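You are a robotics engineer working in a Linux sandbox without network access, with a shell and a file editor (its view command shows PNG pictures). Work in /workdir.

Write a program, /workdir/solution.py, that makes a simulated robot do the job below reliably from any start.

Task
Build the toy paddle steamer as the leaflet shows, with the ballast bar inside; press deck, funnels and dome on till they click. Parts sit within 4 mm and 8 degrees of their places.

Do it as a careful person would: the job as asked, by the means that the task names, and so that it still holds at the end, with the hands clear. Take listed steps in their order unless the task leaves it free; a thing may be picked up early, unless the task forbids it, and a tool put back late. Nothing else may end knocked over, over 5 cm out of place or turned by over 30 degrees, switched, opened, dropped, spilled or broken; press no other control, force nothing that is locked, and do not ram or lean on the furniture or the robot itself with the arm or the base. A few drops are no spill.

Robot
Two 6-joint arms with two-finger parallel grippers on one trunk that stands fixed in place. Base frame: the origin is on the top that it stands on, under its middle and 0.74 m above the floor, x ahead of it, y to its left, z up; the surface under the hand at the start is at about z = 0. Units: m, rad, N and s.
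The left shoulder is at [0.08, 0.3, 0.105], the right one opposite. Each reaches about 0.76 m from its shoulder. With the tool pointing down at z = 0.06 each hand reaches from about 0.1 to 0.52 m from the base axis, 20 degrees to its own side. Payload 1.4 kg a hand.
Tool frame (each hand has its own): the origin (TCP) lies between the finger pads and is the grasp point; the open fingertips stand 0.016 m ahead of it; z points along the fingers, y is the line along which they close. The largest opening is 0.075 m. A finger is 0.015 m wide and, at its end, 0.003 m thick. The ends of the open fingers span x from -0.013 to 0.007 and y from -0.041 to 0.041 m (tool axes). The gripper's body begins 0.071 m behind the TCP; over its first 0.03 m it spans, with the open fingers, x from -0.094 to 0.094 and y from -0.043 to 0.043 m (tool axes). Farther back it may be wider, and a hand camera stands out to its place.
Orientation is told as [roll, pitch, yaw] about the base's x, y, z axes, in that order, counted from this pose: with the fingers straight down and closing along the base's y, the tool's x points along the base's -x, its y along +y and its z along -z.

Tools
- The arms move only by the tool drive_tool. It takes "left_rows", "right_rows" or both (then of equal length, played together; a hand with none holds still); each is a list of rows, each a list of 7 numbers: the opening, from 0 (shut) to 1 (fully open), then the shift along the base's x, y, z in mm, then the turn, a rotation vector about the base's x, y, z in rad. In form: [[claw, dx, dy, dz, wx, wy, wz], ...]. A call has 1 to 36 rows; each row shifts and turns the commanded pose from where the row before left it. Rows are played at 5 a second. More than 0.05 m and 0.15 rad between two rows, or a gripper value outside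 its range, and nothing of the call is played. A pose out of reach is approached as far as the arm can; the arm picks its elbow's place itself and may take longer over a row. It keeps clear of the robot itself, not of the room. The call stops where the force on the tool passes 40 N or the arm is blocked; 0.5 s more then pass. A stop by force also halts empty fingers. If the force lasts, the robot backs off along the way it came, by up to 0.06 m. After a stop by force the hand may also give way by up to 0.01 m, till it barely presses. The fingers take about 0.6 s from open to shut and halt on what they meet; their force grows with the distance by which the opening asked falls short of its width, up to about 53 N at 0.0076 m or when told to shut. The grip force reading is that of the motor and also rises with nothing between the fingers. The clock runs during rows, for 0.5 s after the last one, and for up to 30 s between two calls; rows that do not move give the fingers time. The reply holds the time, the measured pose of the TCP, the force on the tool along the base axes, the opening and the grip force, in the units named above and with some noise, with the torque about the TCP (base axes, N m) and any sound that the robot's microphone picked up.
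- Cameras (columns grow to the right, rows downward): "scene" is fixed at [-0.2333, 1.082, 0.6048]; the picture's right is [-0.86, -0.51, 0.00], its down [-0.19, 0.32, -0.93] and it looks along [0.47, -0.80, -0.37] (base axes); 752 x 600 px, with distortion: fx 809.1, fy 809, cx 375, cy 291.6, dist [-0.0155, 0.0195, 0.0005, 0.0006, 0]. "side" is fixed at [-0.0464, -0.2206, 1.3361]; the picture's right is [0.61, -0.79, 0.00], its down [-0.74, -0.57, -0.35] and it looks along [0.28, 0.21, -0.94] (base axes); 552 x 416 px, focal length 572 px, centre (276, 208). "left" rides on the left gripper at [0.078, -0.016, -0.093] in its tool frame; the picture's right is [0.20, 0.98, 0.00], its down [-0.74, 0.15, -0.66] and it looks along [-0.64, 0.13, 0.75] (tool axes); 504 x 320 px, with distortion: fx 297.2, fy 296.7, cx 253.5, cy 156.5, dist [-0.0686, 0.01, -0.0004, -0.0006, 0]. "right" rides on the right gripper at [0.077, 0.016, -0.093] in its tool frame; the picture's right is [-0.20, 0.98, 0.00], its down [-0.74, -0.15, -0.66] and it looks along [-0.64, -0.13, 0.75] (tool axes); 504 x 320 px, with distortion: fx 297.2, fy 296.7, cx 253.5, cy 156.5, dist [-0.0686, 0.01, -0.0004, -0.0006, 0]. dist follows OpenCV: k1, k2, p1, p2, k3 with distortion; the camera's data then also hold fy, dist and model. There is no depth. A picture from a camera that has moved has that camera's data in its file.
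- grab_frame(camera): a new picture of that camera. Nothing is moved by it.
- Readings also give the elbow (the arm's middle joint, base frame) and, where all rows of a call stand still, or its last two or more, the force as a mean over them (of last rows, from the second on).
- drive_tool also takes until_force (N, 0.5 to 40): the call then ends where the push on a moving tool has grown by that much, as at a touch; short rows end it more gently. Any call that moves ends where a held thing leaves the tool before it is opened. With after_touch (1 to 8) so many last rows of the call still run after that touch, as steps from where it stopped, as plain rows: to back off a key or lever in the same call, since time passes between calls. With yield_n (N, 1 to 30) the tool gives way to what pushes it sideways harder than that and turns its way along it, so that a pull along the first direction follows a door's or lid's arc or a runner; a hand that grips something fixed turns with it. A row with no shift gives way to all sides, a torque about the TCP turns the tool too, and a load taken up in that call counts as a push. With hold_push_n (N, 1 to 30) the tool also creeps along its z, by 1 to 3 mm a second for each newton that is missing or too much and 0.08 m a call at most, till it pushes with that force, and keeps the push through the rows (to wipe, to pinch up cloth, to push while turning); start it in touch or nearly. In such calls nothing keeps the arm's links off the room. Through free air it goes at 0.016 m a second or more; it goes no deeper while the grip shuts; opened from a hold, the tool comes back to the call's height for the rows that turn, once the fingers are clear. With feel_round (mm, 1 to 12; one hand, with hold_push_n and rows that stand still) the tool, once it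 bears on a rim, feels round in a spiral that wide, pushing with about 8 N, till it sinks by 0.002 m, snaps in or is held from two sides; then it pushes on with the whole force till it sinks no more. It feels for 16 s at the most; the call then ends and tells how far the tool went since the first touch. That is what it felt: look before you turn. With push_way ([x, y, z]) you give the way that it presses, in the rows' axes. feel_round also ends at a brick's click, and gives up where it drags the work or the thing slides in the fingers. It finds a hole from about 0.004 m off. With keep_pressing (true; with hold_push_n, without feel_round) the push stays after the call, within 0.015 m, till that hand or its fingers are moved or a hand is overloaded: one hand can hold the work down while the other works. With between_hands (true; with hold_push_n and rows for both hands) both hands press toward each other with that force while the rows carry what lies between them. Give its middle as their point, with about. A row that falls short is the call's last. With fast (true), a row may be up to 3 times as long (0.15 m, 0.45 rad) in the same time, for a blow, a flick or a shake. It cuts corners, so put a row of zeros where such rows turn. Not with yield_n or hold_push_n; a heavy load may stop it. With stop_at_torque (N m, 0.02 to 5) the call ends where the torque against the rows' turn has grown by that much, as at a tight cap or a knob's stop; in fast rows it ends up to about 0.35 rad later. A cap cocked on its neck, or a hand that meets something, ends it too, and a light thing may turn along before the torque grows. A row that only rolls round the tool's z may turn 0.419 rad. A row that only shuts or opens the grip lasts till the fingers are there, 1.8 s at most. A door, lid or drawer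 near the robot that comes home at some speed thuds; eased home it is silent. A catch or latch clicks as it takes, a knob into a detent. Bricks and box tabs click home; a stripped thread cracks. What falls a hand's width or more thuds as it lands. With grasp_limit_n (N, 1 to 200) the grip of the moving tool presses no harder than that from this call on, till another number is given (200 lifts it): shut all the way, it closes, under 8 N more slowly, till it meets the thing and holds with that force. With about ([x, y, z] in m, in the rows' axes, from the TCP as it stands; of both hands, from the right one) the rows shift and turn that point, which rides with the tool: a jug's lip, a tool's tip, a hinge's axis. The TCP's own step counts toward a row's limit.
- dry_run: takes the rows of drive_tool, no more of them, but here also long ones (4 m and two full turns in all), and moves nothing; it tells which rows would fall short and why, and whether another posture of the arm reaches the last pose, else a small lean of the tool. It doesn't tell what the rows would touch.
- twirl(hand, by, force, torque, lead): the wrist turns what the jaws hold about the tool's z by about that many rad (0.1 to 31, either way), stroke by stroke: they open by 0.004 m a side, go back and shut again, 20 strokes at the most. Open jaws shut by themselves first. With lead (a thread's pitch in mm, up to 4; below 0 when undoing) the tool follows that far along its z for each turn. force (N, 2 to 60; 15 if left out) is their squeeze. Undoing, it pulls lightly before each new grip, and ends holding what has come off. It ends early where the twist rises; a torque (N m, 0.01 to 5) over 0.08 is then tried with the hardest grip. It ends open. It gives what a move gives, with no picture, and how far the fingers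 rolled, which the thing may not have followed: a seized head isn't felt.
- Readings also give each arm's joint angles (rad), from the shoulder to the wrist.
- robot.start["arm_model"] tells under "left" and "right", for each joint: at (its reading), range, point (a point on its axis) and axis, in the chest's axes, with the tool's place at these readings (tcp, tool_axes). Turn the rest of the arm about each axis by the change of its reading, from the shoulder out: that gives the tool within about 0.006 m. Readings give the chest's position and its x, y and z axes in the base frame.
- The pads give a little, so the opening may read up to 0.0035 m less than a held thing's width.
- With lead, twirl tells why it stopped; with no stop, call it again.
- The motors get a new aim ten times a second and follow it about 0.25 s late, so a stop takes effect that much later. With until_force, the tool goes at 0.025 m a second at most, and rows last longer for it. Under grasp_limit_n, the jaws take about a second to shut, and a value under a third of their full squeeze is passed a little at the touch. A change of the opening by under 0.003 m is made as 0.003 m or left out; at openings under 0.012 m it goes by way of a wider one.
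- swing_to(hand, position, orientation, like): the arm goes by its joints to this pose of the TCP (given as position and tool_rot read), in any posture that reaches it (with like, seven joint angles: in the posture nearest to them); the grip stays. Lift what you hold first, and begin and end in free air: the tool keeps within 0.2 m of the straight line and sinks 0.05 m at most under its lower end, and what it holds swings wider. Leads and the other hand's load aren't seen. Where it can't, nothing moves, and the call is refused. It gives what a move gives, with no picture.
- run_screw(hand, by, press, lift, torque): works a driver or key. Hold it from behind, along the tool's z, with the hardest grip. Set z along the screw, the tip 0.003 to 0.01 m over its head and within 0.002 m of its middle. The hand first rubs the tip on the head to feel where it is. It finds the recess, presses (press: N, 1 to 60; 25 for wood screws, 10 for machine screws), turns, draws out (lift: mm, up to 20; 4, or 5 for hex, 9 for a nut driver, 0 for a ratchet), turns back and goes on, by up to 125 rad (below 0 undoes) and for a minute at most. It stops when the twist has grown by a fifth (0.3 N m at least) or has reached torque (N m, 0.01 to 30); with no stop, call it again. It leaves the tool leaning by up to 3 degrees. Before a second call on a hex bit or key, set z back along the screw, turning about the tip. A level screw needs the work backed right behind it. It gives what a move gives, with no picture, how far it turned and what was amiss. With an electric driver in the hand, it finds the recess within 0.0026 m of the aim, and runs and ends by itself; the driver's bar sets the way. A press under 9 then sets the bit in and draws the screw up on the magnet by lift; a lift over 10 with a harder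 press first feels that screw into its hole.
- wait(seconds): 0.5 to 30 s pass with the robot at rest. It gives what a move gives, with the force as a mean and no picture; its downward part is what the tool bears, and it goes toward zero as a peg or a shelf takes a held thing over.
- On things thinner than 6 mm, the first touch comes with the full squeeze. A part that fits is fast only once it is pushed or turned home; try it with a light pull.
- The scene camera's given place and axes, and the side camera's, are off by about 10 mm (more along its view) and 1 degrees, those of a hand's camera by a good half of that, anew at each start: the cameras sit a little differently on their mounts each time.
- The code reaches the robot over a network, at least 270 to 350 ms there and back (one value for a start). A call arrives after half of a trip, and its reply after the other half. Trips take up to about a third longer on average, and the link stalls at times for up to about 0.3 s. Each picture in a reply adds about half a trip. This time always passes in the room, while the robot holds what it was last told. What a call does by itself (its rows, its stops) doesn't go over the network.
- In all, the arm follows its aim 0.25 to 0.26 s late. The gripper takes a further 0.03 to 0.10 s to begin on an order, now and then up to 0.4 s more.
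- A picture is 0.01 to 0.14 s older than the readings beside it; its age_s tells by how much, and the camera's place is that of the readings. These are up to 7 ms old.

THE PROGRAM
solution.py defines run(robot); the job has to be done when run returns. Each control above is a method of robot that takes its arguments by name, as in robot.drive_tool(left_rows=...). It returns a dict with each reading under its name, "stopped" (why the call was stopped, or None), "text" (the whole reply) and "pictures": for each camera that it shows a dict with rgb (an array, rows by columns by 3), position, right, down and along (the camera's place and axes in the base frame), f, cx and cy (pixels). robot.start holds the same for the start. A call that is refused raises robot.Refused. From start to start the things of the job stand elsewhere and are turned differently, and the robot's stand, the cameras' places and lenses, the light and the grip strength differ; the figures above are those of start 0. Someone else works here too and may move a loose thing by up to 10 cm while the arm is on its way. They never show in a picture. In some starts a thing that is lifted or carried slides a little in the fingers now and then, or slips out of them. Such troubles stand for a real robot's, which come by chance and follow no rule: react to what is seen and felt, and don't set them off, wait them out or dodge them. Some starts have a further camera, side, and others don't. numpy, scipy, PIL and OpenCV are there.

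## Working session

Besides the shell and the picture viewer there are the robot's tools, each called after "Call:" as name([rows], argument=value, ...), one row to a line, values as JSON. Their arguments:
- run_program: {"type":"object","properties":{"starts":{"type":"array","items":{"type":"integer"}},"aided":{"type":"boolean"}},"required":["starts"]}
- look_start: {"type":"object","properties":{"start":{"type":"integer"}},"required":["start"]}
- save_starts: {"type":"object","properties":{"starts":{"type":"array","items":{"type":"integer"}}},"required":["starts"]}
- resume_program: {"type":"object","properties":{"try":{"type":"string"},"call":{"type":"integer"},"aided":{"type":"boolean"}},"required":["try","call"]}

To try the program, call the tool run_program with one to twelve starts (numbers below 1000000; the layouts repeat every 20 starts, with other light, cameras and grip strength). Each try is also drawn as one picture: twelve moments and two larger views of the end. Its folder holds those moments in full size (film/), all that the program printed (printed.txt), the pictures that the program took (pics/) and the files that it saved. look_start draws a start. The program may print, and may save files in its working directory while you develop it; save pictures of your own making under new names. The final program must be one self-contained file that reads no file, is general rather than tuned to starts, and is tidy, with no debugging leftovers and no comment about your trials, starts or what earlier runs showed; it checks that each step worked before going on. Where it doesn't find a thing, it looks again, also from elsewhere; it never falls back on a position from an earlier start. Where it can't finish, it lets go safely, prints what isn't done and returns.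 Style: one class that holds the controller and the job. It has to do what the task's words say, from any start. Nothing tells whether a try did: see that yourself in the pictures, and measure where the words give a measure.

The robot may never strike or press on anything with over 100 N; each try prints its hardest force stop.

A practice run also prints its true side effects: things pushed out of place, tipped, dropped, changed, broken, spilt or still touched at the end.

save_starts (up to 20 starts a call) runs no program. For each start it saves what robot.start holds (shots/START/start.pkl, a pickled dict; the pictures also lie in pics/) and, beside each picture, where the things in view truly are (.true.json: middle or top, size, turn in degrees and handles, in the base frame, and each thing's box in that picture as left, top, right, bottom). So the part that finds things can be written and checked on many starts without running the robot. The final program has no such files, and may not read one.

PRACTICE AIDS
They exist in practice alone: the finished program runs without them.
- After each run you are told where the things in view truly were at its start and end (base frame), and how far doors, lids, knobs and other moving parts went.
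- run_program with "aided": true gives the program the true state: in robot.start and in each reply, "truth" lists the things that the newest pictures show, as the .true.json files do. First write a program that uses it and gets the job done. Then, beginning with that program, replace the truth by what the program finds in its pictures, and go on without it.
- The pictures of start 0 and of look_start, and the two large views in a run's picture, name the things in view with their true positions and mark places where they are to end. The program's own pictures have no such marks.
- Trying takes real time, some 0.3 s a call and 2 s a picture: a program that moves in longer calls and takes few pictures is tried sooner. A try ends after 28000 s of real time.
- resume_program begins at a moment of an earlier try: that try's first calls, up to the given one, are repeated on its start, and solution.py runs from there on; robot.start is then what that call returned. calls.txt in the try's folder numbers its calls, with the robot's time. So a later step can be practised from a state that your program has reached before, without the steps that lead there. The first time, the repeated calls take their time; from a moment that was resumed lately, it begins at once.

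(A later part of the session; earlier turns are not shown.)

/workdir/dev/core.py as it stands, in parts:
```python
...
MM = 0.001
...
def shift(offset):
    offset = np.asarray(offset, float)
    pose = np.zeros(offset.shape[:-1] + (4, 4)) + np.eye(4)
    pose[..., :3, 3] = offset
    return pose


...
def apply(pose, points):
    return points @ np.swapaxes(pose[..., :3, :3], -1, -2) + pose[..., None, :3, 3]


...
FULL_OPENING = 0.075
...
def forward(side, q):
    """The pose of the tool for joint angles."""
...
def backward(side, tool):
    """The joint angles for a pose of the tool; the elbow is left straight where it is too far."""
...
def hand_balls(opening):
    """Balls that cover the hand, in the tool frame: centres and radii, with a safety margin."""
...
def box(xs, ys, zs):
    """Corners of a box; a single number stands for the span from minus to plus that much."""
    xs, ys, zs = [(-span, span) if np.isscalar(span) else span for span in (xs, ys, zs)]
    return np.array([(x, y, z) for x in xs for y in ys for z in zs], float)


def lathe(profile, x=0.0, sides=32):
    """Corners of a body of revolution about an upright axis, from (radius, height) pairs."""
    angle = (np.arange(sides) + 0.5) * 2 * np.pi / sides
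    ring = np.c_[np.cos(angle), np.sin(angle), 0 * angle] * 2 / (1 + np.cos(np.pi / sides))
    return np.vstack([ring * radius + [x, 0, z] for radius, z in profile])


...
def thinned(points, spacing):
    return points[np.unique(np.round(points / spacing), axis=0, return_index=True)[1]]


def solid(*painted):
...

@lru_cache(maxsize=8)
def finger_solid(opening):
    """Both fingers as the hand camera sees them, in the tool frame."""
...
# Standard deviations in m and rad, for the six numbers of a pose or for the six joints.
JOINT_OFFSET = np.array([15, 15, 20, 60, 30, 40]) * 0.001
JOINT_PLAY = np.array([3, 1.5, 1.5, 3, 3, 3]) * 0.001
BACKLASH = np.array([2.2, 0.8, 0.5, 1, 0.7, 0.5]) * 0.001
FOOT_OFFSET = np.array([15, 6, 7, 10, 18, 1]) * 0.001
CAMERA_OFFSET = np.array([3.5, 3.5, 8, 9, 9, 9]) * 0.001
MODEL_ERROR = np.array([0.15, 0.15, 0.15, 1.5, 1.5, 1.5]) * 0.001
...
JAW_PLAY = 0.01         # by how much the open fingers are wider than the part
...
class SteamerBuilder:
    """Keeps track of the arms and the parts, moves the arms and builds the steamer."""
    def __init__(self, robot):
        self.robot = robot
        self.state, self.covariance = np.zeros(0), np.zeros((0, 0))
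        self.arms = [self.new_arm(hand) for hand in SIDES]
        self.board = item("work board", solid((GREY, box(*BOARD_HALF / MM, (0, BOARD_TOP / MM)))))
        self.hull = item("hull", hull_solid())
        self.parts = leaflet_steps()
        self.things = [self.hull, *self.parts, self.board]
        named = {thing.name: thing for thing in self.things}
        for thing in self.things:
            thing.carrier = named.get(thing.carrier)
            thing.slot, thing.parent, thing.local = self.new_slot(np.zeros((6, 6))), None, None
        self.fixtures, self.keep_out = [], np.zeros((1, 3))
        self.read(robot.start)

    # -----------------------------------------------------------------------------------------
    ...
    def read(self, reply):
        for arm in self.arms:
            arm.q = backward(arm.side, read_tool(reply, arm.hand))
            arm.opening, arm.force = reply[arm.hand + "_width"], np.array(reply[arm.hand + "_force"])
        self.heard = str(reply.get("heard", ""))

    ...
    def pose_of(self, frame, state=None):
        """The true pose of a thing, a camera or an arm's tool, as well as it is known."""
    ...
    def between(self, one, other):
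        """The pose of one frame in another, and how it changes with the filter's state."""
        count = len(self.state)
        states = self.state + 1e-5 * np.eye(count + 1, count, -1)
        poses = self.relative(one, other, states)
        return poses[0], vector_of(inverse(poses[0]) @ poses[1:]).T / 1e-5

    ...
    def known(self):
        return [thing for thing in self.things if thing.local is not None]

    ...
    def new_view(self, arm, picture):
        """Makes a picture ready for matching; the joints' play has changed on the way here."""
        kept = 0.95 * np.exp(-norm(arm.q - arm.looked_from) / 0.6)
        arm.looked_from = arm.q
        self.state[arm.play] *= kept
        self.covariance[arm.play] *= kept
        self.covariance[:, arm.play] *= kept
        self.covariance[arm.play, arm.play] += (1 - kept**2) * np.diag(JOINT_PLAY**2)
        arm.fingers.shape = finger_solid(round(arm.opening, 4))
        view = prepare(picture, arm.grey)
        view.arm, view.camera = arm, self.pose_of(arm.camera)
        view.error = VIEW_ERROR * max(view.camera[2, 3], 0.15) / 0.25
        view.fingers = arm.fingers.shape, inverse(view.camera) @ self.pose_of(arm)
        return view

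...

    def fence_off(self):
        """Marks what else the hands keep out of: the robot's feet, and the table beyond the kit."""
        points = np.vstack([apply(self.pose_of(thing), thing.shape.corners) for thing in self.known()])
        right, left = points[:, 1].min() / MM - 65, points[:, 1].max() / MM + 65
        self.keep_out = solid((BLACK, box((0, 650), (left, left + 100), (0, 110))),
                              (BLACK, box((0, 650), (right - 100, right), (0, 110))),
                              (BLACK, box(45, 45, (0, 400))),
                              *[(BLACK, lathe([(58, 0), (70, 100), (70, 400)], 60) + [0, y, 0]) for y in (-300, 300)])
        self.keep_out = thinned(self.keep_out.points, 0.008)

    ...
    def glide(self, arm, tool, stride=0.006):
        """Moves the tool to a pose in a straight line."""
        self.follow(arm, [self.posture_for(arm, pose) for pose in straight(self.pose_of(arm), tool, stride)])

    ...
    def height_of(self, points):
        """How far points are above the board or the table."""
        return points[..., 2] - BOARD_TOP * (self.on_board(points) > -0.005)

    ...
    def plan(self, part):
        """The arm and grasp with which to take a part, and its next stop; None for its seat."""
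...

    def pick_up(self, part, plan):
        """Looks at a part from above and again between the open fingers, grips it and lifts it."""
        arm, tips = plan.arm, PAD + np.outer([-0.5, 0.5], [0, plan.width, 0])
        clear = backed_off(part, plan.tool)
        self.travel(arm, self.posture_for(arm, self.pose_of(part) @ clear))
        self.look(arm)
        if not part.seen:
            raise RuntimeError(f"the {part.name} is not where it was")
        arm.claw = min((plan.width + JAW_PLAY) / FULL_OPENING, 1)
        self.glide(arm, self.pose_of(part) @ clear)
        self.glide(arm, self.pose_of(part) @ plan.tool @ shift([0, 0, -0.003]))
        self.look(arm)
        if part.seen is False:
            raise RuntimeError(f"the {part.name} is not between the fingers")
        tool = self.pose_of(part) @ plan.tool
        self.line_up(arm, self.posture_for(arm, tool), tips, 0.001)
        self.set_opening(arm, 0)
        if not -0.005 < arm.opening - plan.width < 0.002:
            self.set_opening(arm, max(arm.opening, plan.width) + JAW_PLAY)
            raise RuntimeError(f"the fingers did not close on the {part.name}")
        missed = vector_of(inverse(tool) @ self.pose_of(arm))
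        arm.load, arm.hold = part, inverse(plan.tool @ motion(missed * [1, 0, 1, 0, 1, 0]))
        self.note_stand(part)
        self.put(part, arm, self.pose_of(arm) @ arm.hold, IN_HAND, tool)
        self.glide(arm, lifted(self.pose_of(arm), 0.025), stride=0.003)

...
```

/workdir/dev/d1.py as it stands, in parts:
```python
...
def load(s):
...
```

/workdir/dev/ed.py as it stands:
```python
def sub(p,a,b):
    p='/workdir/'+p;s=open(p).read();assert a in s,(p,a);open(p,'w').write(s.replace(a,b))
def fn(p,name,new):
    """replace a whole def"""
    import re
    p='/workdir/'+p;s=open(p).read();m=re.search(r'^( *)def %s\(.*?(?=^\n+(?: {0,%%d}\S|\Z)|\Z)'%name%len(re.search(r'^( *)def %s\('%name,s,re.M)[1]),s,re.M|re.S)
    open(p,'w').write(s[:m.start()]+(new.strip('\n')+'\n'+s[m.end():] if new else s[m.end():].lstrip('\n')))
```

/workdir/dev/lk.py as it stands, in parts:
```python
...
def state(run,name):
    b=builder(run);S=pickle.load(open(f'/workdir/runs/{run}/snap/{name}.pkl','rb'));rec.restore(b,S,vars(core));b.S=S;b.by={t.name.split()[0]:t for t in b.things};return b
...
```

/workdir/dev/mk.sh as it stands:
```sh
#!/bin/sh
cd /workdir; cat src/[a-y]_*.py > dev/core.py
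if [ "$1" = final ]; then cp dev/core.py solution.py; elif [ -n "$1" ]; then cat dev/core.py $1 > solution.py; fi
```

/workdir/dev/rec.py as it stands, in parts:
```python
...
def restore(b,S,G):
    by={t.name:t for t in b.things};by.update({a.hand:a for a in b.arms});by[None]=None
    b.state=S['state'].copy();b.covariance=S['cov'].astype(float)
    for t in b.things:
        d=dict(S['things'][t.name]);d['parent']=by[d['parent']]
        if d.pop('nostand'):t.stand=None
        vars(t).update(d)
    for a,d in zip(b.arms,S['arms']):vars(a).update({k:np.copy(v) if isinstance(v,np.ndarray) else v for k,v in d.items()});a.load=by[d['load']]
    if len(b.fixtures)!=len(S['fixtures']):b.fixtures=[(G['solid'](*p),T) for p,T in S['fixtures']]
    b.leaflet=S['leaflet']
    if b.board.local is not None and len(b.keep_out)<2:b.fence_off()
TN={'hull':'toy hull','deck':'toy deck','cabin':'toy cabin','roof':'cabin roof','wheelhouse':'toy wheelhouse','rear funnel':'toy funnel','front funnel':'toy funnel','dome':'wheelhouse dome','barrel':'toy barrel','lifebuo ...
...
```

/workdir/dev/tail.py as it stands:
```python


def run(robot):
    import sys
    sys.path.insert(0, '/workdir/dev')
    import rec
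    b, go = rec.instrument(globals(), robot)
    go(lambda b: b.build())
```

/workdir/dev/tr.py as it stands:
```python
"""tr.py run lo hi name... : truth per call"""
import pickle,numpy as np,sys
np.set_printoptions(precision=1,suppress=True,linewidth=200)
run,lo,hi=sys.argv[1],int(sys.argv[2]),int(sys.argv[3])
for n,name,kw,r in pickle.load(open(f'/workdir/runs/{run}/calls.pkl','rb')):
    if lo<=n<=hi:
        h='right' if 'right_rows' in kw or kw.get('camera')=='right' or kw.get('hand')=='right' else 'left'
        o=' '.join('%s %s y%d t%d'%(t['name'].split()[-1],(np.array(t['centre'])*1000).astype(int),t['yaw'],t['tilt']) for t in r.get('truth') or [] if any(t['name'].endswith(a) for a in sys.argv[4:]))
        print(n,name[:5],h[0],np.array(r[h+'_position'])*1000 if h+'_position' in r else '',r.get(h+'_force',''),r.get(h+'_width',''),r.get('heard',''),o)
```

```bash
cd /workdir/dev && cat > /tmp/e.py <<'EOF'
from ed import *
sub('src/e_filter.py','JOINT_OFFSET = np.array([15, 15, 20, 60, 30, 40])','JOINT_OFFSET = np.array([15, 15, 20, 70, 30, 40])')
sub('src/e_filter.py','FOOT_OFFSET = np.array([15, 6, 7, 10, 18, 1])','FOOT_OFFSET = np.array([40, 15, 15, 10, 18, 1])')
sub('src/e_filter.py','CAMERA_OFFSET = np.array([3.5, 3.5, 8, 9, 9, 9])','CAMERA_OFFSET = np.array([3.5, 3.5, 10, 9, 9, 9])')
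sub('src/e_filter.py','''        self.fixtures, self.keep_out = [], np.zeros((1, 3))
        self.read(robot.start)
''','''        self.fixtures, self.keep_out = [], thinned(trunk_solid().points, 0.008)
        self.read(robot.start)
        for arm in self.arms:       # an arm's errors turn its tool, but hardly shift it
            slopes = self.between(None, arm)[1][:3]
            shared = self.covariance @ slopes.T
            self.covariance -= shared @ np.linalg.solve(slopes @ shared + 0.004**2 * np.eye(3), shared.T)
''')
sub('src/e_filter.py','''        self.covariance[arm.play, arm.play] += (1 - kept**2) * np.diag(JOINT_PLAY**2)
''','''        sway = backward(arm.side, shift(0.12 * self.state[arm.slot][:3]) @ forward(arm.side, arm.q)) - arm.q
        self.covariance[arm.play, arm.play] += (1 - kept**2) * (np.diag(JOINT_PLAY**2) + np.outer(sway, sway))
''')
fn('src/f_find.py','fence_off','''
    def fence_off(self):
        """Keeps the hands off the ends of the table beyond the kit, where other things lie."""
        points = np.vstack([apply(self.pose_of(thing), thing.shape.corners) for thing in self.known()])
        right, left = points[:, 1].min() / MM - 65, points[:, 1].max() / MM + 65
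        fences = solid((BULK, box((0, 650), (left, left + 100), (0, 110))),
                       (BULK, box((0, 650), (right - 100, right), (0, 110))))
        self.keep_out = thinned(np.vstack([trunk_solid().points, fences.points]), 0.008)
''')
sub('src/b_parts.py','''@lru_cache(maxsize=8)
def finger_solid''','''def trunk_solid():
    """The robot's trunk and the feet of its arms."""
    foot = lathe([(58, 0), (70, 100), (70, 400)], 60)
    return solid((BULK, box(45, 45, (0, 400))), *[(BULK, foot + [0, y, 0]) for y in (-300, 300)])


@lru_cache(maxsize=8)
def finger_solid''')
sub('src/i_job.py','''        arm.claw = min((plan.width + JAW_PLAY) / FULL_OPENING, 1)
        self.glide(arm, self.pose_of(part) @ clear)
        self.glide(arm, self.pose_of(part) @ plan.tool @ shift([0, 0, -0.003]))
''','''        arm.claw = self.widest_opening(part, self.pose_of(part) @ plan.tool, plan.width) / FULL_OPENING
        self.glide(arm, self.pose_of(part) @ clear)
        self.glide(arm, self.pose_of(part) @ plan.tool @ shift([0, 0, -0.003]), stride=0.003)
''')
sub('src/i_job.py','''    def pick_up(self, part, plan):''','''    def widest_opening(self, part, tool, width):
        """How wide the fingers can stand open round a part without coming near anything else."""
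        surroundings = self.surroundings(part)
        for play in np.linspace(2.6, 1, 5) * JAW_PLAY:
            opening = min(round(width + play, 3), FULL_OPENING)
            centres, radii = hand_balls(opening)
            placed = apply(tool, centres)
            if (np.minimum(surroundings.query(placed)[0] - 0.004, self.height_of(placed)) > radii).all():
                break
        return opening

    def pick_up(self, part, plan):''')
sub('src/i_job.py','-0.005 < arm.opening - plan.width < 0.002','-0.0036 < arm.opening - plan.width < 0.002')
sub('dev/rec.py','if b.board.local is not None and len(b.keep_out)<2:b.fence_off()','if b.board.local is not None and not getattr(b,"_f",0):b.fence_off();b._f=1')
EOF
python3 /tmp/e.py 2>&1 || PYTHONPATH=. python3 /tmp/e.py; cd /workdir; sh dev/mk.sh dev/tail.py; cd dev; python3 -c "
import core,pickle,numpy as np
b=core.SteamerBuilder(core.Record(start=pickle.load(open('/workdir/shots/0/start.pkl','rb'))));print((np.sqrt(np.diag(b.covariance))[:12]*1000).round())"
```

```text
Traceback (most recent call last):
  File "/tmp/e.py", line 1, in <module>
    from ed import *
ModuleNotFoundError: No module named 'ed'Traceback (most recent call last):
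  File "<string>", line 3, in <module>
    b=core.SteamerBuilder(core.Record(start=pickle.load(open('/workdir/shots/0/start.pkl','rb'))));print((np.sqrt(np.diag(b.covariance))[:12]*1000).round())
  File "/workdir/dev/core.py", line 952, in __init__
    self.fixtures, self.keep_out = [], thinned(trunk_solid().points, 0.008)
                                               ~~~~~~~~~~~^^
  File "/workdir/dev/core.py", line 334, in trunk_solid
    return solid((BULK, box(45, 45, (0, 400))), *[(BULK, foot + [0, y, 0]) for y in (-300, 300)])
  File "/workdir/dev/core.py", line 291, in solid
    beside = np.vstack([p.beside for p in drawn])
    return _nx.concatenate(arrs, 0, dtype=dtype, casting=casting)
           ~~~~~~~~~~~~~~~^^^^^^^^^^^^^^^^^^^^^^^^^^^^^^^^^^^^^^^
ValueError: need at least one array to concatenate
```

```bash
cd /workdir; sed -i 's/return solid((BULK, box(45, 45, (0, 400))), \*\[(BULK, foot/return solid((BLACK, box(45, 45, (0, 400))), *[(BLACK, foot/' src/b_parts.py; sed -i 's/(BULK, box((0, 650)/(BLACK, box((0, 650)/' src/f_find.py; sh dev/mk.sh dev/tail.py; cd dev; python3 -c "
import core,pickle,numpy as np
b=core.SteamerBuilder(core.Record(start=pickle.load(open('/workdir/shots/0/start.pkl','rb'))));print((np.sqrt(np.diag(b.covariance))[:12]*1000).round())"
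```

```text
[16.  7.  9. 10. 17.  1. 14. 14. 19. 64. 29. 40.]
```

Call:
run_program(starts=[0,21,23,26], aided=true)

```text
start 0: the program ran to its end; ended at 1722 s after 749 calls; force stops 0; side effects: steamer mast is still touched; picture: runs/015_start0/film.png
truly, at the start (base frame, m): ballast bar middle [0.252, 0.201, 0.017], turned -133.0 degrees; paddle wheel middle [0.27, 0.279, 0.036], turned -90.0 degrees; toy cabin middle [0.376, 0.301, 0.023], turned -105.0 degrees; cabin roof middle [0.465, -0.12, 0.03], turned -90.0 degrees; toy wheelhouse middle [0.195, -0.141, 0.024], turned 127.0 degrees; toy lifebuoy middle [0.218, -0.215, 0.014], turned -42.0 degrees; toy barrel middle [0.424, -0.235, 0.022], turned 51.0 degrees; toy mast middle [0.275, -0.11, 0.049], turned -90.0 degrees; toy deck middle [0.465, 0.315, 0.04], turned -90.0 degrees; toy funnel middle [0.456, 0.179, 0.02], turned 143.0 degrees; toy funnel middle [0.433, 0.114, 0.02], turned 11.0 degrees; wheelhouse dome middle [0.513, -0.241, 0.018], turned 46.0 degrees; grey work board middle [0.365, 0.08, 0.02], turned -90.0 degrees; toy hull middle [0.345, 0.081, 0.037], turned -90.0 degrees; paddle steamer leaflet middle [0.615, 0.093, 0.133], turned -90.0 degrees; yellow t-shirt middle [0.324, 0.614, 0.032], its own corners (two of the hem, then the upper outer ends) [[0.235, 0.606, 0.002], [0.309, 0.619, 0.001], [0.368, 0.516, 0.001], [0.265, 0.69, 0.001]], the middle of its top edge [0.411, 0.591, 0.002], 22% lying open
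truly, at the end (base frame, m): ballast bar middle [0.348, 0.086, 0.023], turned -90.0 degrees; paddle wheel middle [0.351, 0.21, 0.043], turned -90.0 degrees; toy cabin middle [0.348, 0.082, 0.063], turned -90.0 degrees; cabin roof middle [0.348, 0.081, 0.088], turned -89.0 degrees; toy wheelhouse middle [0.349, 0.045, 0.105], turned 91.0 degrees; toy lifebuoy middle [0.348, 0.156, 0.054], turned 35.0 degrees; toy barrel middle [0.347, 0.012, 0.062], turned 81.0 degrees; toy mast middle [0.35, -0.03, 0.117], turned -91.0 degrees; toy deck middle [0.348, 0.086, 0.068], turned -90.0 degrees; toy funnel middle [0.449, 0.254, 0.02], turned 180.0 degrees; toy funnel middle [0.348, 0.08, 0.108], turned 105.0 degrees; wheelhouse dome middle [0.349, 0.045, 0.125], turned -164.0 degrees; toy hull middle [0.348, 0.081, 0.037], turned -90.0 degrees; grey work board middle [0.365, 0.08, 0.02], turned -90.0 degrees; yellow t-shirt middle [0.324, 0.614, 0.032], its own corners (two of the hem, then the upper outer ends) [[0.235, 0.606, 0.002], [0.309, 0.619, 0.001], [0.368, 0.516, 0.001], [0.265, 0.69, 0.001]], the middle of its top edge [0.411, 0.591, 0.002], 22% lying open; paddle steamer leaflet middle [0.615, 0.093, 0.133], turned -90.0 degrees
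ion.py", line 1628, in insert
    raise RuntimeError(f"the {part.name} does not go into its place")
RuntimeError: the mast does not go into its place

calls 749 real 2802 cpu 109 sim 1721.7

start 21: the program ran to its end; ended at 644 s after 260 calls; force stops 0; side effects: steamer barrel is still touched; picture: runs/015_start21/film.png
truly, at the start (base frame, m): ballast bar middle [0.411, 0.377, 0.017], turned 155.0 degrees; paddle wheel middle [0.22, 0.329, 0.036], turned -90.0 degrees; toy cabin middle [0.189, 0.443, 0.023], turned 118.0 degrees; cabin roof middle [0.415, -0.07, 0.03], turned -90.0 degrees; toy wheelhouse middle [0.284, -0.193, 0.028], turned 83.0 degrees; toy lifebuoy middle [0.152, -0.229, 0.01], turned 20.0 degrees; toy barrel middle [0.342, -0.203, 0.022], turned 156.0 degrees; toy mast middle [0.225, -0.06, 0.049], turned -90.0 degrees; toy deck middle [0.454, 0.451, 0.04], turned 175.0 degrees; toy funnel middle [0.397, 0.026, 0.02], turned 37.0 degrees; toy funnel middle [0.437, 0.145, 0.02], turned -95.0 degrees; wheelhouse dome middle [0.461, -0.237, 0.016], turned 97.0 degrees; grey work board middle [0.315, 0.13, 0.02], turned -90.0 degrees; toy hull middle [0.295, 0.131, 0.037], turned -90.0 degrees; paddle steamer leaflet middle [0.573, 0.107, 0.133], turned -90.0 degrees; yellow t-shirt middle [0.274, 0.664, 0.032], its own corners (two of the hem, then the upper outer ends) [[0.185, 0.656, 0.002], [0.259, 0.669, 0.001], [0.318, 0.566, 0.001], [0.215, 0.74, 0.001]], the middle of its top edge [0.361, 0.641, 0.002], 22% lying open
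truly, at the end (base frame, m): ballast bar middle [0.297, 0.138, 0.023], turned 90.0 degrees; paddle wheel middle [0.297, 0.261, 0.043], turned -90.0 degrees; toy cabin middle [0.189, 0.443, 0.023], turned 118.0 degrees; cabin roof middle [0.415, -0.07, 0.03], turned -90.0 degrees; toy wheelhouse middle [0.284, -0.193, 0.028], turned 83.0 degrees; toy lifebuoy middle [0.299, 0.206, 0.054], turned 107.0 degrees; toy barrel middle [0.298, 0.059, 0.094], turned -9.0 degrees; toy mast middle [0.225, -0.06, 0.049], turned -90.0 degrees; toy deck middle [0.297, 0.137, 0.068], turned -91.0 degrees; toy funnel middle [0.396, 0.029, 0.02], turned 111.0 degrees; toy funnel middle [0.44, 0.144, 0.02], turned -24.0 degrees; wheelhouse dome middle [0.462, -0.237, 0.016], turned 97.0 degrees; toy hull middle [0.297, 0.132, 0.037], turned -91.0 degrees; grey work board middle [0.315, 0.13, 0.02], turned -90.0 degrees; paddle steamer leaflet middle [0.573, 0.107, 0.133], turned -90.0 degrees; yellow t-shirt middle [0.274, 0.664, 0.032], its own corners (two of the hem, then the upper outer ends) [[0.185, 0.656, 0.002], [0.259, 0.669, 0.001], [0.318, 0.566, 0.001], [0.215, 0.74, 0.001]], the middle of its top edge [0.361, 0.641, 0.002], 22% lying open
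on.py", line 1581, in hover
    raise RuntimeError(f"the {part.name} has shifted in the fingers")
RuntimeError: the barrel has shifted in the fingers

calls 260 real 833 cpu 50 sim 642.9

start 23: the program ran to its end; ended at 388 s after 157 calls; force stops 0; side effects: steamer ballast is still touched; picture: runs/015_start23/film.png
truly, at the start (base frame, m): ballast bar middle [0.312, 0.344, 0.016], turned 25.0 degrees; paddle wheel middle [0.22, 0.179, 0.036], turned -90.0 degrees; toy cabin middle [0.315, 0.25, 0.023], turned -90.0 degrees; cabin roof middle [0.415, -0.22, 0.03], turned -90.0 degrees; toy wheelhouse middle [0.166, -0.291, 0.028], turned 31.0 degrees; toy lifebuoy middle [0.249, -0.385, 0.012], turned 143.0 degrees; toy barrel middle [0.162, -0.409, 0.01], turned 173.0 degrees; toy mast middle [0.225, -0.21, 0.049], turned -90.0 degrees; toy deck middle [0.415, 0.215, 0.04], turned -90.0 degrees; toy funnel middle [0.359, 0.009, 0.02], turned 88.0 degrees; toy funnel middle [0.403, 0.022, 0.02], turned -28.0 degrees; wheelhouse dome middle [0.471, -0.33, 0.016], turned 110.0 degrees; yellow t-shirt middle [0.274, 0.514, 0.032], its own corners (two of the hem, then the upper outer ends) [[0.185, 0.506, 0.002], [0.259, 0.519, 0.001], [0.318, 0.416, 0.001], [0.215, 0.59, 0.001]], the middle of its top edge [0.361, 0.491, 0.002], 22% lying open; toy hull middle [0.295, -0.019, 0.037], turned -90.0 degrees; brown work board middle [0.502, -0.14, -0.087], turned -90.0 degrees; grey work board middle [0.315, -0.02, 0.02], turned -90.0 degrees
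truly, at the end (base frame, m): ballast bar middle [0.3, -0.015, 0.042], turned -89.0 degrees; paddle wheel middle [0.22, 0.179, 0.036], turned -90.0 degrees; toy cabin middle [0.315, 0.25, 0.023], turned -90.0 degrees; cabin roof middle [0.415, -0.22, 0.03], turned -90.0 degrees; toy wheelhouse middle [0.166, -0.291, 0.028], turned 31.0 degrees; toy lifebuoy middle [0.249, -0.385, 0.012], turned 143.0 degrees; toy barrel middle [0.162, -0.409, 0.01], turned 173.0 degrees; toy mast middle [0.225, -0.21, 0.049], turned -90.0 degrees; toy deck middle [0.415, 0.215, 0.04], turned -90.0 degrees; toy funnel middle [0.362, 0.009, 0.02], turned 1.0 degrees; toy funnel middle [0.405, 0.024, 0.02], turned 48.0 degrees; wheelhouse dome middle [0.472, -0.33, 0.016], turned 110.0 degrees; toy hull middle [0.296, -0.017, 0.037], turned -90.0 degrees; grey work board middle [0.315, -0.02, 0.02], turned -90.0 degrees; paddle steamer leaflet middle [0.565, -0.02, 0.133], turned -90.0 degrees; brown work board middle [0.502, -0.14, -0.087], turned -90.0 degrees
, line 1628, in insert
    raise RuntimeError(f"the {part.name} does not go into its place")
RuntimeError: the ballast bar does not go into its place

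calls 157 real 586 cpu 36 sim 388.0

start 26: the program ran to its end; ended at 612 s after 235 calls; force stops 0; side effects: steamer deck is still touched; picture: runs/015_start26/film.png
truly, at the start (base frame, m): ballast bar middle [0.423, 0.18, 0.017], turned 98.0 degrees; paddle wheel middle [0.22, 0.179, 0.036], turned -90.0 degrees; toy cabin middle [0.148, 0.295, 0.02], turned 99.0 degrees; cabin roof middle [0.415, -0.22, 0.03], turned -90.0 degrees; toy wheelhouse middle [0.434, -0.403, 0.023], turned -104.0 degrees; toy lifebuoy middle [0.179, -0.354, 0.014], turned -147.0 degrees; toy barrel middle [0.176, 0.066, 0.022], turned -75.0 degrees; toy mast middle [0.225, -0.21, 0.049], turned -90.0 degrees; toy deck middle [0.332, 0.279, 0.04], turned 112.0 degrees; toy funnel middle [0.369, 0.073, 0.02], turned 53.0 degrees; toy funnel middle [0.364, -0.104, 0.02], turned -97.0 degrees; wheelhouse dome middle [0.322, -0.376, 0.018], turned 167.0 degrees; yellow t-shirt middle [0.274, 0.514, 0.032], its own corners (two of the hem, then the upper outer ends) [[0.185, 0.506, 0.002], [0.259, 0.519, 0.001], [0.318, 0.416, 0.001], [0.215, 0.59, 0.001]], the middle of its top edge [0.361, 0.491, 0.002], 22% lying open; toy hull middle [0.295, -0.019, 0.037], turned -90.0 degrees; brown work board middle [0.502, -0.14, -0.087], turned -90.0 degrees; grey work board middle [0.315, -0.02, 0.02], turned -90.0 degrees
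truly, at the end (base frame, m): ballast bar middle [0.338, -0.074, 0.023], turned 103.0 degrees; paddle wheel middle [0.278, 0.075, 0.033], turned -76.0 degrees; toy cabin middle [0.148, 0.294, 0.02], turned 99.0 degrees; cabin roof middle [0.419, -0.222, 0.03], turned -95.0 degrees; toy wheelhouse middle [0.434, -0.404, 0.023], turned -103.0 degrees; toy lifebuoy middle [0.179, -0.355, 0.014], turned -147.0 degrees; toy barrel middle [0.176, 0.065, 0.022], turned -75.0 degrees; toy mast middle [0.225, -0.211, 0.049], turned -90.0 degrees; toy deck middle [0.358, -0.074, 0.089], turned -107.0 degrees; toy funnel middle [0.367, 0.074, 0.02], turned 127.0 degrees; toy funnel middle [0.451, -0.09, 0.02], turned -180.0 degrees; wheelhouse dome middle [0.322, -0.377, 0.018], turned 167.0 degrees; toy hull middle [0.34, -0.079, 0.037], turned -76.0 degrees; grey work board middle [0.315, -0.021, 0.02], turned -90.0 degrees; paddle steamer leaflet middle [0.565, -0.02, 0.133], turned -90.0 degrees; brown work board middle [0.502, -0.14, -0.087], turned -90.0 degrees
tion.py", line 1581, in hover
    raise RuntimeError(f"the {part.name} has shifted in the fingers")
RuntimeError: the deck has shifted in the fingers

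calls 235 real 1257 cpu 45 sim 611.5
```

```bash
cd /workdir; grep -E "mount|plan|lower |EXC|inspect|press|!!|set_down" runs/015_start0/log.txt | cut -c1-170
```

```text
> mount ballast bar #54 t=146
 plan ballast bar #58 left cost 0.71 w20 tilt 2 stop None
  lower left #86x3 False off [-2.5  0.9  3. ] truth [345.  90.  29.] y-89 t3 hull [345.  81.  37.] y-90 t0
  lower left #96x3 False off [-2.5  0.8  2.9] truth [346.  90.  29.] y-89 t3 hull [345.  80.  37.] y-90 t0
  lower left #106x3 False off [-2.2  2.   3.1] truth [346.  90.  29.] y-89 t3 hull [346.  80.  37.] y-90 t0
  lower left #128x2 True off [0.6 1.1 2.6] truth [346.  87.  29.] y-89 t3 hull [346.  81.  37.] y-90 t0
 inspect ballast bar left #136x4 False off [-0.5  0.7  2. ] 116 [345.2  85.3  25. ] y-90 t7 truth [347.  87.  27.] y-90 t7 est-true [-1.8 -1.7 -2. ]
> mount paddle wheel #136 t=344
 plan paddle wheel #140 left cost 0.89 w52 tilt 0 stop None
  lower left #167x2 True off [1.  2.9 0.6] truth [349. 210.  43.] y-90 t11 hull [346.  81.  37.] y-90 t0
 inspect paddle wheel left #174x3 False off [0.1 2.6 0.4] 9 [347.9 209.1  43. ] y-90 t90 truth [349. 210.  43.] y-90 t11 est-true [-1.1 -0.9 -0. ]
> mount deck #174 t=425
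 plan deck #178 left cost 0.00 w8 tilt 0 stop None
   !! 200 None ['heard: snap']
  lower left #200x2 True off [0.6 0.5 0.4] truth [346.  86.  68.] y-90 t0 hull [346.  81.  37.] y-90 t0
 > press left #201 t=487
 inspect deck left #216x3 True off [-0.2  0.4  0.7] 2 [345.6  85.   67.2] y-90 t0 truth [347.  87.  68.] y-90 t0 est-true [-1.4 -2.  -0.8]
> mount lifebuoy #216 t=513
 plan lifebuoy #221 right cost 3.54 w33 tilt 19 stop None
  lower right #257x3 False off [-0.5  0.6 17.5] truth [348. 156.  73.] y35 t2 hull [347.  81.  37.] y-90 t0
  lower right #269x3 False off [ 0.7 -0.5  4.7] truth [347. 156.  58.] y35 t4 hull [347.  81.  37.] y-90 t0
  lower right #277x2 True off [ 0.3 -0.1  0.8] truth [347. 156.  55.] y35 t2 hull [347.  81.  37.] y-90 t0
 inspect lifebuoy right #285x4 True off [-0.7  0.   0.3] 16 [345.4 154.9  53.6] y-90 t1 truth [347. 156.  54.] y35 t0 est-true [-1.6 -1.1 -0.4]
> mount barrel #285 t=664
 plan barrel #289 right cost 0.02 w20 tilt 0 stop None
  lower right #307x3 False off [ 0.1 -1.3 10.3] truth [345.  12.  74.] y82 t1 hull [347.  81.  37.] y-90 t0
  lower right #318x3 False off [ 0.1 -1.9 10.4] truth [345.  12.  74.] y82 t1 hull [347.  81.  37.] y-90 t0
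  lower right #325x3 False off [ 2.   0.2 10.2] truth [346.  11.  74.] y82 t1 hull [347.  81.  37.] y-90 t0
  lower right #337x2 True off [-0.6 -0.7 -0.9] truth [346.  13.  62.] y81 t1 hull [347.  81.  37.] y-90 t0
 inspect barrel right #344x3 True off [-0.6  0.1 -0.1] 15 [345.8  12.1  60.4] y-90 t1 truth [346.  13.  62.] y81 t0 est-true [-0.2 -0.9 -1.6]
> mount cabin #344 t=796
 plan cabin #349 left cost 0.24 w46 tilt 0 stop None
  lower left #384x3 False off [ 0.2 -2.1 48.9] truth [345.  81. 112.] y-90 t1 hull [347.  81.  37.] y-90 t0
  lower left #395x2 True off [-0.2 -0.3  1.2] truth [347.  82.  63.] y-90 t1 hull [347.  81.  37.] y-90 t0
 inspect cabin left #403x4 True off [-0.3 -0.2  1.6] 20 [345.7  81.1  63.4] y-90 t1 truth [347.  82.  63.] y-90 t0 est-true [-1.3 -0.9  0.4]
> mount roof #403 t=924
 plan roof #408 right cost 1.21 w52 tilt 19 stop None
  lower right #424x2 True off [-1.5 -0.9  0.5] truth [347.  82.  88.] y-90 t1 hull [347.  81.  37.] y-90 t0
 inspect roof right #431x3 True off [-0.9  0.6  0.6] 7 [346.5  81.5  86.9] y-90 t0 truth [347.  82.  88.] y-90 t0 est-true [-0.5 -0.5 -1.1]
> mount rear funnel #431 t=992
 plan rear funnel #436 left cost 6.22 w22 tilt 0 stop (array([448. , 232.1,  20. ]), np.float64(0.0)) [3s]
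 > set_down left #446 t=1030
 plan rear funnel #472 left cost 2.22 w22 tilt 40 stop None
  EXC pick_up rear funnel RuntimeError('the rear funnel is not between the fingers')
 plan rear funnel #482 left cost 2.23 w22 tilt 40 stop None
  EXC pick_up rear funnel RuntimeError('the rear funnel is not between the fingers')
 plan rear funnel #492 left cost 2.23 w22 tilt 40 stop None
  EXC pick_up rear funnel RuntimeError('the rear funnel is not between the fingers')
> mount front funnel #497 t=1142
 plan front funnel #530 left cost 3.12 w22 tilt 20 stop None
  lower left #554x2 True off [ 0.6 -0.1  2.4] truth [347.  80. 110.] y105 t1 hull [347.  81.  37.] y-90 t0
 > press left #555 t=1286
   !! 556 None ['heard: snap']
 inspect front funnel left #563x3 True off [-0.5 -0.1  1.6] 14 [345.7  80.1 108.4] y-90 t1 truth [347.  80. 108.] y105 t0 est-true [-1.3  0.1  0.4]
> mount wheelhouse #563 t=1303
 plan wheelhouse #568 right cost 0.97 w32 tilt 15 stop None
  lower right #606x3 True off [-0.2  1.4 -0.4] truth [349.  45. 105.] y89 t1 hull [347.  81.  37.] y-90 t0
 inspect wheelhouse right #613x3 True off [0.4 0.7 0.5] 12 [346.9  45.  105.1] y-91 t0 truth [349.  45. 105.] y89 t0 est-true [-2.1 -0.   0.1]
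> mount dome #613 t=1412
 plan dome #617 right cost 1.38 w38 tilt 20 stop None
  lower right #643x2 True off [-0.7  0.   1.9] truth [350.  46. 127.] y-164 t2 hull [347.  81.  37.] y-90 t0
 > press right #644 t=1485
   !! 648 None ['heard: snap']
 inspect dome right #655x3 True off [-0.3  0.1  0.4] 12 [347.2  45.3 125.6] y-90 t1 truth [349.  45. 125.] y-164 t0 est-true [-1.8  0.3  0.6]
> mount mast #655 t=1508
 plan mast #659 right cost 0.13 w15 tilt 13 stop None
  lower right #690x3 False off [ 2.3  3.9 18.2] truth [352. -34. 105.] y-91 t3 hull [347.  81.  37.] y-90 t0
  lower right #704x3 False off [ 0.4  0.9 16.2] truth [348. -31. 104.] y-91 t1 hull [348.  81.  37.] y-90 t0
  lower right #716x3 False off [-0.2  0.5 18. ] truth [349. -32. 105.] y-90 t1 hull [348.  81.  37.] y-90 t0
  lower right #733x3 False off [ 0.7  2.1 17.3] truth [350. -33. 105.] y-91 t2 hull [348.  81.  37.] y-90 t0
  lower right #748x3 False off [-0.1  2.5 17.5] truth [350. -31. 105.] y-91 t1 hull [348.  81.  37.] y-90 t0
  EXC insert right RuntimeError('the mast does not go into its place')
  File "solution.py", line 1700, in mount
```

View /workdir/runs/015_start0/film.png

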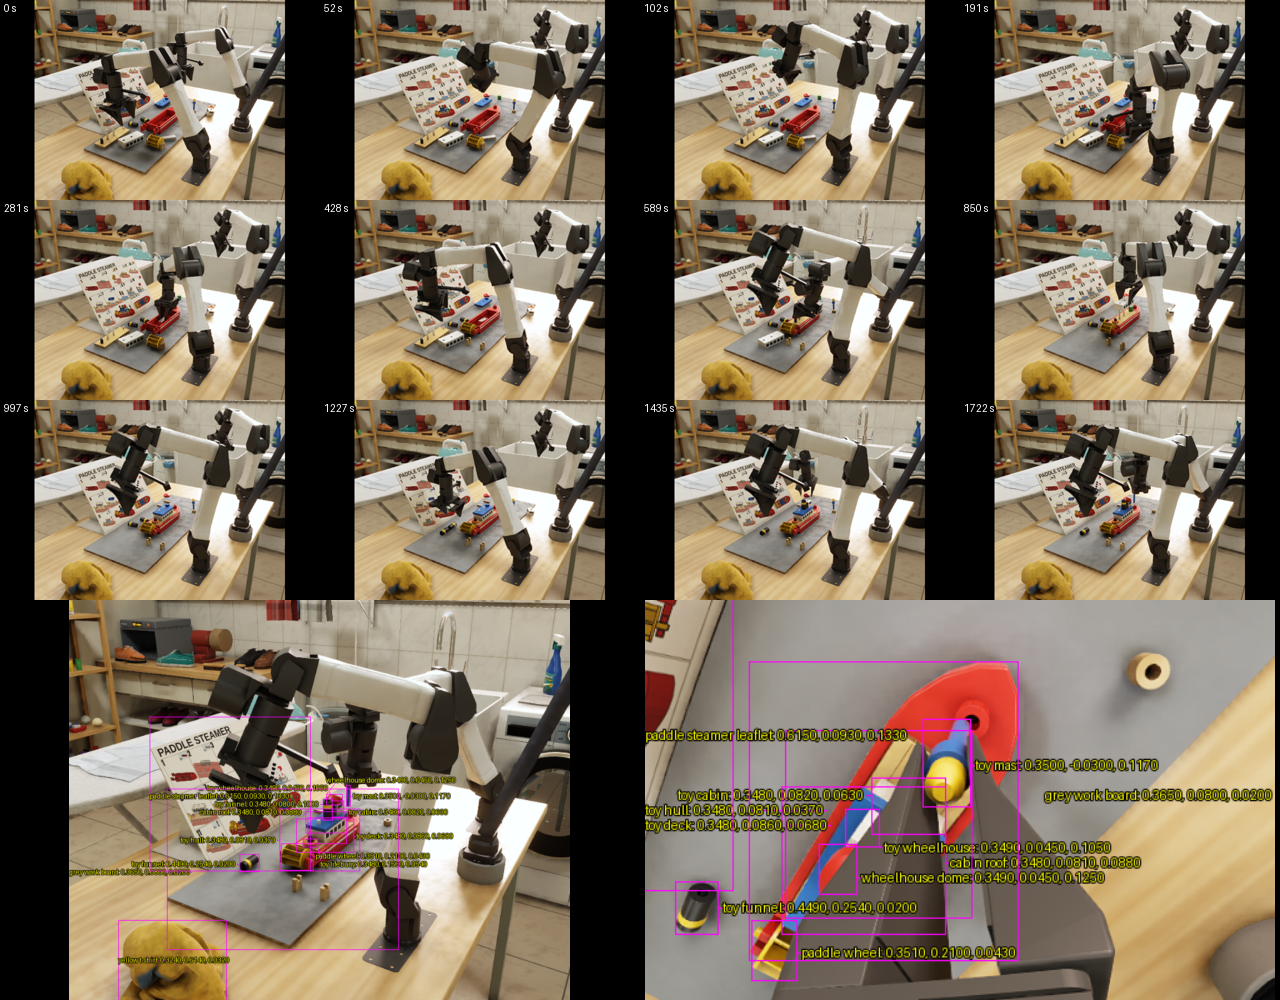

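```bash
cd /workdir; sed -n '/pick_up ballast/,/mount paddle/p' runs/015_start0/log.txt | cut -c1-150; cd dev; python3 tr.py 015_start0 128 136 bar
```

```text
 > pick_up ballast bar #58 t=176
  look left #60 hull:0.64/1/384 bar:0.78/4/119
  glide left #61 miss [-1.8  1.7 -3.6  6.6  8.3 -1.3] F[-4.1  1.1 -2.3] w45.8
  glide left #62 miss [-1.3 -0.1 -2.1  8.7 13.2 -1.5] F[0.5 0.4 2.7] w45.8
  look left #63 hull:0.68/3/429 bar:0.75/2/128 wheel:0.97/0/46
  line_up left 0.001 #66x3 miss [ 0.3  0.2  0.4 -0.6 -1.7  5.2]
  set_opening left 0 #67 F[-0.6 -0.2 -0.1] w19.7 g26
  glide left #68 miss [-2.4  1.5 -3.2  1.1  9.8 -0.2] F[-1.1 -0.3 -4.8] w19.7
 > insert left #68 t=199
  > carry left hull #68 t=199
  look left #70 hull:0.86/8/361 bar:0.85/5/108 funnel:0.80/1/66 | inhand [0.4 0.  0.7] [11.5 -8.8 16.9] off [ 5.5  0.4 24.6] 204
  line_up left #73x3 miss [ 0.2 -0.1 -2.5  6.7  5.2 -3.2]
  look left #74 hull:0.91/11/364 bar:0.94/6/107 funnel:0.83/10/61 | inhand [ 0.3 -0.   0.9] [ 17.7 -10.   15.9] off [ 2.9 -0.  12. ] 197
  line_up left #79x5 miss [ 0.9 -0.5 -0.5  2.1 -4.5 -1.8]
  look left #80 hull:0.90/8/358 bar:0.90/5/108 funnel:0.70/5/89 | inhand [ 0.4 -0.   0.7] [18.1 -9.6 13.7] off [ 1.4  2.5 17.5] 176
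  line_up left #82x2 miss [-0.4  0.3  0.9  0.3  0.1  2.9]
  look left #83 hull:0.91/4/347 bar:0.89/4/108 funnel:0.75/3/74 | inhand [ 0.4 -0.   0.7] [ 15.9 -10.9  12.4] off [ 1.6  0.  17.5] 179
   drive left #84 [346.1  86.5  37.7] F[ 6.4 -5.2  1.4] w19.7
   drive left #85 [345.8  86.3  37.7] F[ 3.5 -1.6  1.4] w19.7
   drive left #86 [345.4  86.1  37.6] F[1.2 0.3 2.6] w19.7
  lower left #86x3 False off [-2.5  0.9  3. ] truth [345.  90.  29.] y-89 t3 hull [345.  81.  37.] y-90 t0
  glide left #87 miss [-0.8  1.4 -3.2  7.   4.4  1.2] F[ 0.5  0.2 -5.7] w19.7
  look left #88 hull:0.88/6/296 bar:0.89/5/101 funnel:0.77/4/124 | inhand [0.3 0.1 0.7] [ 20.  -11.   10.6] off [-3.3  0.1 11.9] 34
  line_up left #90x2 miss [ 0.4 -0.2  0.5 -0.5 -4.4 -6.6]
  look left #91 hull:0.90/3/348 bar:0.89/3/108 funnel:0.78/1/68 | inhand [ 0.3 -0.   0.5] [ 10.5 -10.8  11.6] off [ 4.1 -0.9 19. ] 169
  line_up left #92 miss [ 0.3 -0.1 -0.2 -2.6 -0.3 -1.3]
  look left #93 hull:0.90/3/354 bar:0.90/3/110 funnel:0.75/1/67 | inhand [ 0.3 -0.   0.6] [ 14.  -10.9  10.6] off [ 2.9  0.  16.4] 187
   drive left #94 [346.2  86.8  37.7] F[ 6.9 -5.   1.2] w19.7
   drive left #95 [345.7  86.4  37.5] F[ 4.9 -3.   2.1] w19.7
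   drive left #96 [345.4  86.2  37.5] F[2.8 0.4 1.8] w19.7
  lower left #96x3 False off [-2.5  0.8  2.9] truth [346.  90.  29.] y-89 t3 hull [345.  80.  37.] y-90 t0
  glide left #97 miss [ 0.3  0.8 -2.7  2.4  4.1  1. ] F[ 1.1  0.8 -5.1] w19.7
  look left #98 hull:0.89/6/299 bar:0.89/4/101 funnel:0.75/5/124 | inhand [0.3 0.1 0.6] [20.  -8.5  7.8] off [-3.   0.7 11.8] 39
  line_up left #100x2 miss [-0.3 -0.3 -0.1 -0.6  3.6 -6.4]
  look left #101 hull:0.92/3/350 bar:0.88/2/109 funnel:0.79/1/63 | inhand [ 0.2 -0.   0.5] [11.2 -8.1  9.3] off [ 4.4 -1.2 18. ] 175
  line_up left #102 miss [ 0.1 -0.1  0.  -1.3 -0.1 -3.2]
  look left #103 hull:0.92/3/353 bar:0.90/3/111 funnel:0.78/1/68 | inhand [ 0.2 -0.1  0.5] [13.2 -8.2  9. ] off [ 2.9 -0.2 16.5] 186
   drive left #104 [346.3  86.2  37.5] F[ 6.7 -4.6  0.3] w19.7
   drive left #105 [346.   86.2  37.3] F[ 3.8 -2.7  1.4] w19.7
   drive left #106 [346.5  86.1  37.7] F[ 2.2 -1.7  2.7] w19.7
  lower left #106x3 False off [-2.2  2.   3.1] truth [346.  90.  29.] y-89 t3 hull [346.  80.  37.] y-90 t0
  glide left #107 miss [-0.5  0.3 -3.1  7.3  4.4  2.8] F[ 0.3  0.  -5.2] w19.7
  look left #108 hull:0.87/7/302 bar:0.89/3/102 funnel:0.74/7/122 | inhand [0.2 0.1 0.5] [17.7 -7.4  7. ] off [-2.3  0.6 12. ] 34
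  line_up left #113x5 miss [-2.8  2.  -2.7  5.4 12.5 -1.6]
  look left #114 hull:0.92/5/345 bar:0.91/2/112 funnel:0.83/4/52 | inhand [ 0.2 -0.1  0.5] [13.4 -6.8  8.5] off [ 2.2 -4.2 14.4] 186
  line_up left #116x2 miss [ 0.6  0.1  0.  -3.6 -1.9 -0.2]
  look left #117 hull:0.93/3/348 bar:0.88/2/107 funnel:0.78/4/79 | inhand [ 0.2 -0.   0.4] [10.9 -7.1  6.3] off [ 2.6  0.6 18.1] 179
  line_up left #119x2 miss [-0.6  0.1 -0.9  4.4  5.1  0.9]
  look left #120 hull:0.92/5/342 bar:0.89/2/113 funnel:0.74/2/74 | inhand [ 0.2 -0.1  0.4] [12.4 -6.6  7.2] off [ 0.6  0.3 14.1] 188
  line_up left #125x5 miss [-0.6 -0.2 -1.9  3.3  4.9 -0.5]
  look left #126 hull:0.92/4/355 bar:0.89/2/109 funnel:0.79/1/65 | inhand [ 0.2 -0.   0.4] [11.6 -7.2  6.4] off [ 3.3 -0.5 16.1] 184
   drive left #127 [345.7  84.   36.8] F[ 6.5 -5.2  0.9] w19.7
   glide left #128 miss [-0.1 -0.8  6.6 -1.4 -4.1  2. ] F[ 2.2 -2.   5.4] w19.7
  lower left #128x2 True off [0.6 1.1 2.6] truth [346.  87.  29.] y-89 t3 hull [346.  81.  37.] y-90 t0
 look left #129 hull:0.86/9/342 bar:0.85/4/99 funnel:0.73/6/91 | inhand [0.  0.1 0.6] [19.3 -8.4  5.7] off [0.1 0.8 2.4] 25
 > let_go left #129 t=330
  set_opening left 0.0297 #131 F[-1.4  1.4 -0.4] w29.8 g0
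  glide left #132 miss [-0.   0.8  2.1  1.5 -4.2 -1.4] F[ 0.2  1.  -3.2] w29.8
  look left #133 hull:0.82/3/296 bar:0.94/8/122 funnel:0.77/10/139
  look left #136 hull:0.84/4/407 bar:0.82/18/86 funnel:0.83/2/32
 inspect ballast bar left #136x4 False off [-0.5  0.7  2. ] 116 [345.2  85.3  25. ] y-90 t7 truth [347.  87.  27.] y-90 t7 est-true [-1.8 -1.7 -2. ]
> mount paddle wheel #136 t=344
128 drive l [341.3  74.9  42.4] [2.2, -2.0, 5.4] 0.0197  bar [346  87  29] y-89 t3
129 grab_ l     bar [346  87  29] y-89 t3
130 drive l [341.5  76.   43. ] [-1.5, 1.9, 1.0] 0.0197  bar [346  87  29] y-89 t3
131 drive l [341.5  76.1  43. ] [-1.4, 1.4, -0.4] 0.0298  bar [347  87  27] y-90 t7
132 drive l [341.6  75.9  72.6] [0.2, 1.0, -3.2] 0.0298  bar [347  87  27] y-90 t7
133 grab_ l     bar [347  87  27] y-90 t7
134 drive l [341.4  76.5  90.6] [0.1, 0.4, -3.5] 0.0298  bar [347  87  27] y-90 t7
135 drive l [354.9  46.1  97.3] [-7.7, 3.3, -2.1] 0.0749  bar [347  87  27] y-90 t7
136 grab_ l     bar [347  87  27] y-90 t7
```

```bash
cd /workdir; for s in 21 23 26; do echo == $s; grep -E "mount|plan|lower |EXC|inspect|press|!!|set_down" runs/015_start$s/log.txt | cut -c1-170; done
```

```text
== 21
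> mount ballast bar #54 t=148
 plan ballast bar #58 left cost 0.71 w20 tilt 0 stop None
  lower left #82x3 False off [-2.5  0.3  2.8] truth [295. 140.  29.] y91 t3 hull [295. 131.  37.] y-90 t0
  lower left #101x2 True off [-0.6  1.1 -1.5] truth [295. 138.  24.] y91 t2 hull [295. 132.  37.] y-90 t0
 inspect ballast bar left #109x4 True off [-0.9 -0.3 -0.5] 24 [297.1 133.9  22.3] y-89 t1 truth [295. 138.  23.] y91 t0 est-true [ 2.1 -4.1 -0.7]
> mount paddle wheel #109 t=284
 plan paddle wheel #113 left cost 0.89 w52 tilt 0 stop None
  lower left #137x2 True off [-0.4 -0.9  1.7] truth [295. 261.  44.] y-90 t11 hull [296. 131.  37.] y-90 t0
 inspect paddle wheel left #145x4 True off [ 0.1 -0.9  0.2] 7 [296.3 257.7  42.7] y-90 t90 truth [295. 261.  43.] y-90 t11 est-true [ 1.3 -3.3 -0.3]
> mount deck #145 t=365
 plan deck #149 left cost 0.11 w8 tilt 9 stop None
  lower left #176x2 True off [ 2.2 -0.1  1.4] truth [297. 137.  69.] y-90 t1 hull [296. 132.  37.] y-90 t0
 > press left #177 t=442
   !! 178 None ['heard: snap']
 inspect deck left #185x3 True off [-0.   0.4  1. ] 10 [297.8 133.6  67.4] y-90 t1 truth [296. 137.  68.] y-90 t0 est-true [ 1.8 -3.4 -0.6]
> mount lifebuoy #185 t=460
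 plan lifebuoy #191 left cost 9.35 w33 tilt 37 stop None
  lower left #220x3 False off [ 2.2 14.9 19.6] truth [310. 204.  74.] y106 t0 hull [297. 132.  37.] y-90 t0
  lower left #235x2 True off [0.6 1.7 0. ] truth [298. 207.  55.] y107 t1 hull [297. 132.  37.] y-91 t0
 inspect lifebuoy left #243x4 True off [-0.6  0.6  0.3] 9 [300.2 203.7  53.9] y-91 t1 truth [299. 206.  54.] y107 t0 est-true [ 1.2 -2.3 -0.1]
> mount barrel #243 t=599
 plan barrel #248 right cost 0.20 w20 tilt 10 stop None
  EXC insert right RuntimeError('the barrel has shifted in the fingers')
  File "solution.py", line 1700, in mount
== 23
> mount ballast bar #54 t=141
 plan ballast bar #58 left cost 7.05 w60 tilt 25 stop None
  lower left #91x3 False off [1.8 1.6 9.1] truth [296. -16.  32.] y-91 t5 hull [295. -19.  37.] y-90
  lower left #117x3 False off [2.  2.2 9.3] truth [297. -15.  33.] y-91 t5 hull [295. -18.  37.] y-90 t0
  lower left #128x3 False off [2.5 1.1 9. ] truth [296. -15.  32.] y-91 t5 hull [295. -18.  37.] y-90 t0
  lower left #143x3 False off [4.7 4.5 9.2] truth [299. -16.  31.] y-89 t9 hull [296. -17.  37.] y-90 t0
  lower left #156x3 False off [4.  5.  9.1] truth [300. -15.  31.] y-89 t10 hull [296. -17.  37.] y-90 t0
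  EXC insert left RuntimeError('the ballast bar does not go into its place')
  File "solution.py", line 1700, in mount
== 26
> mount ballast bar #54 t=152
 plan ballast bar #58 left cost 1.19 w20 tilt 10 stop None
  lower left #76x2 True off [ 0.8 -2.7 -1.8] truth [292. -13.  24.] y91 t2 hull [293. -19.  37.] y-89 t0
 inspect ballast bar left #84x4 True off [-0.3 -0.1 -0.2] 19 [293.3 -15.4  22.7] y-90 t1 truth [292. -14.  23.] y91 t0 est-true [ 1.3 -1.4 -0.3]
> mount paddle wheel #84 t=239
 plan paddle wheel #89 left cost 1.00 w52 tilt 5 stop None
  lower left #136x3 False off [-11.8 -10.3  16.4] truth [279. 121.  60.] y-90 t15 hull [302.  -9.  69.] y-82 t20 es
  lower left #171x3 False off [-23.9 -14.6  12.9] truth [269. 125.  56.] y-85 t19 hull [313. -14.  69.] y-75 t20 es
  lower left #205x2 True off [-36.6 -20.4  -6.5] truth [281.  76.  37.] y-78 t22 hull [340. -79.  37.] y-76 t0
 inspect paddle wheel left #217x8 False off [-0.  0.  0.] 0 [309.9  45.4  42.6] y-77 t90 truth [278.  75.  33.] y-76 t24 est-true [ 31.9 -29.6   9.6]
> mount deck #217 t=563
 plan deck #221 left cost 0.86 w8 tilt 20 stop None
  EXC insert left RuntimeError('the deck has shifted in the fingers')
  File "solution.py", line 1700, in mount
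```

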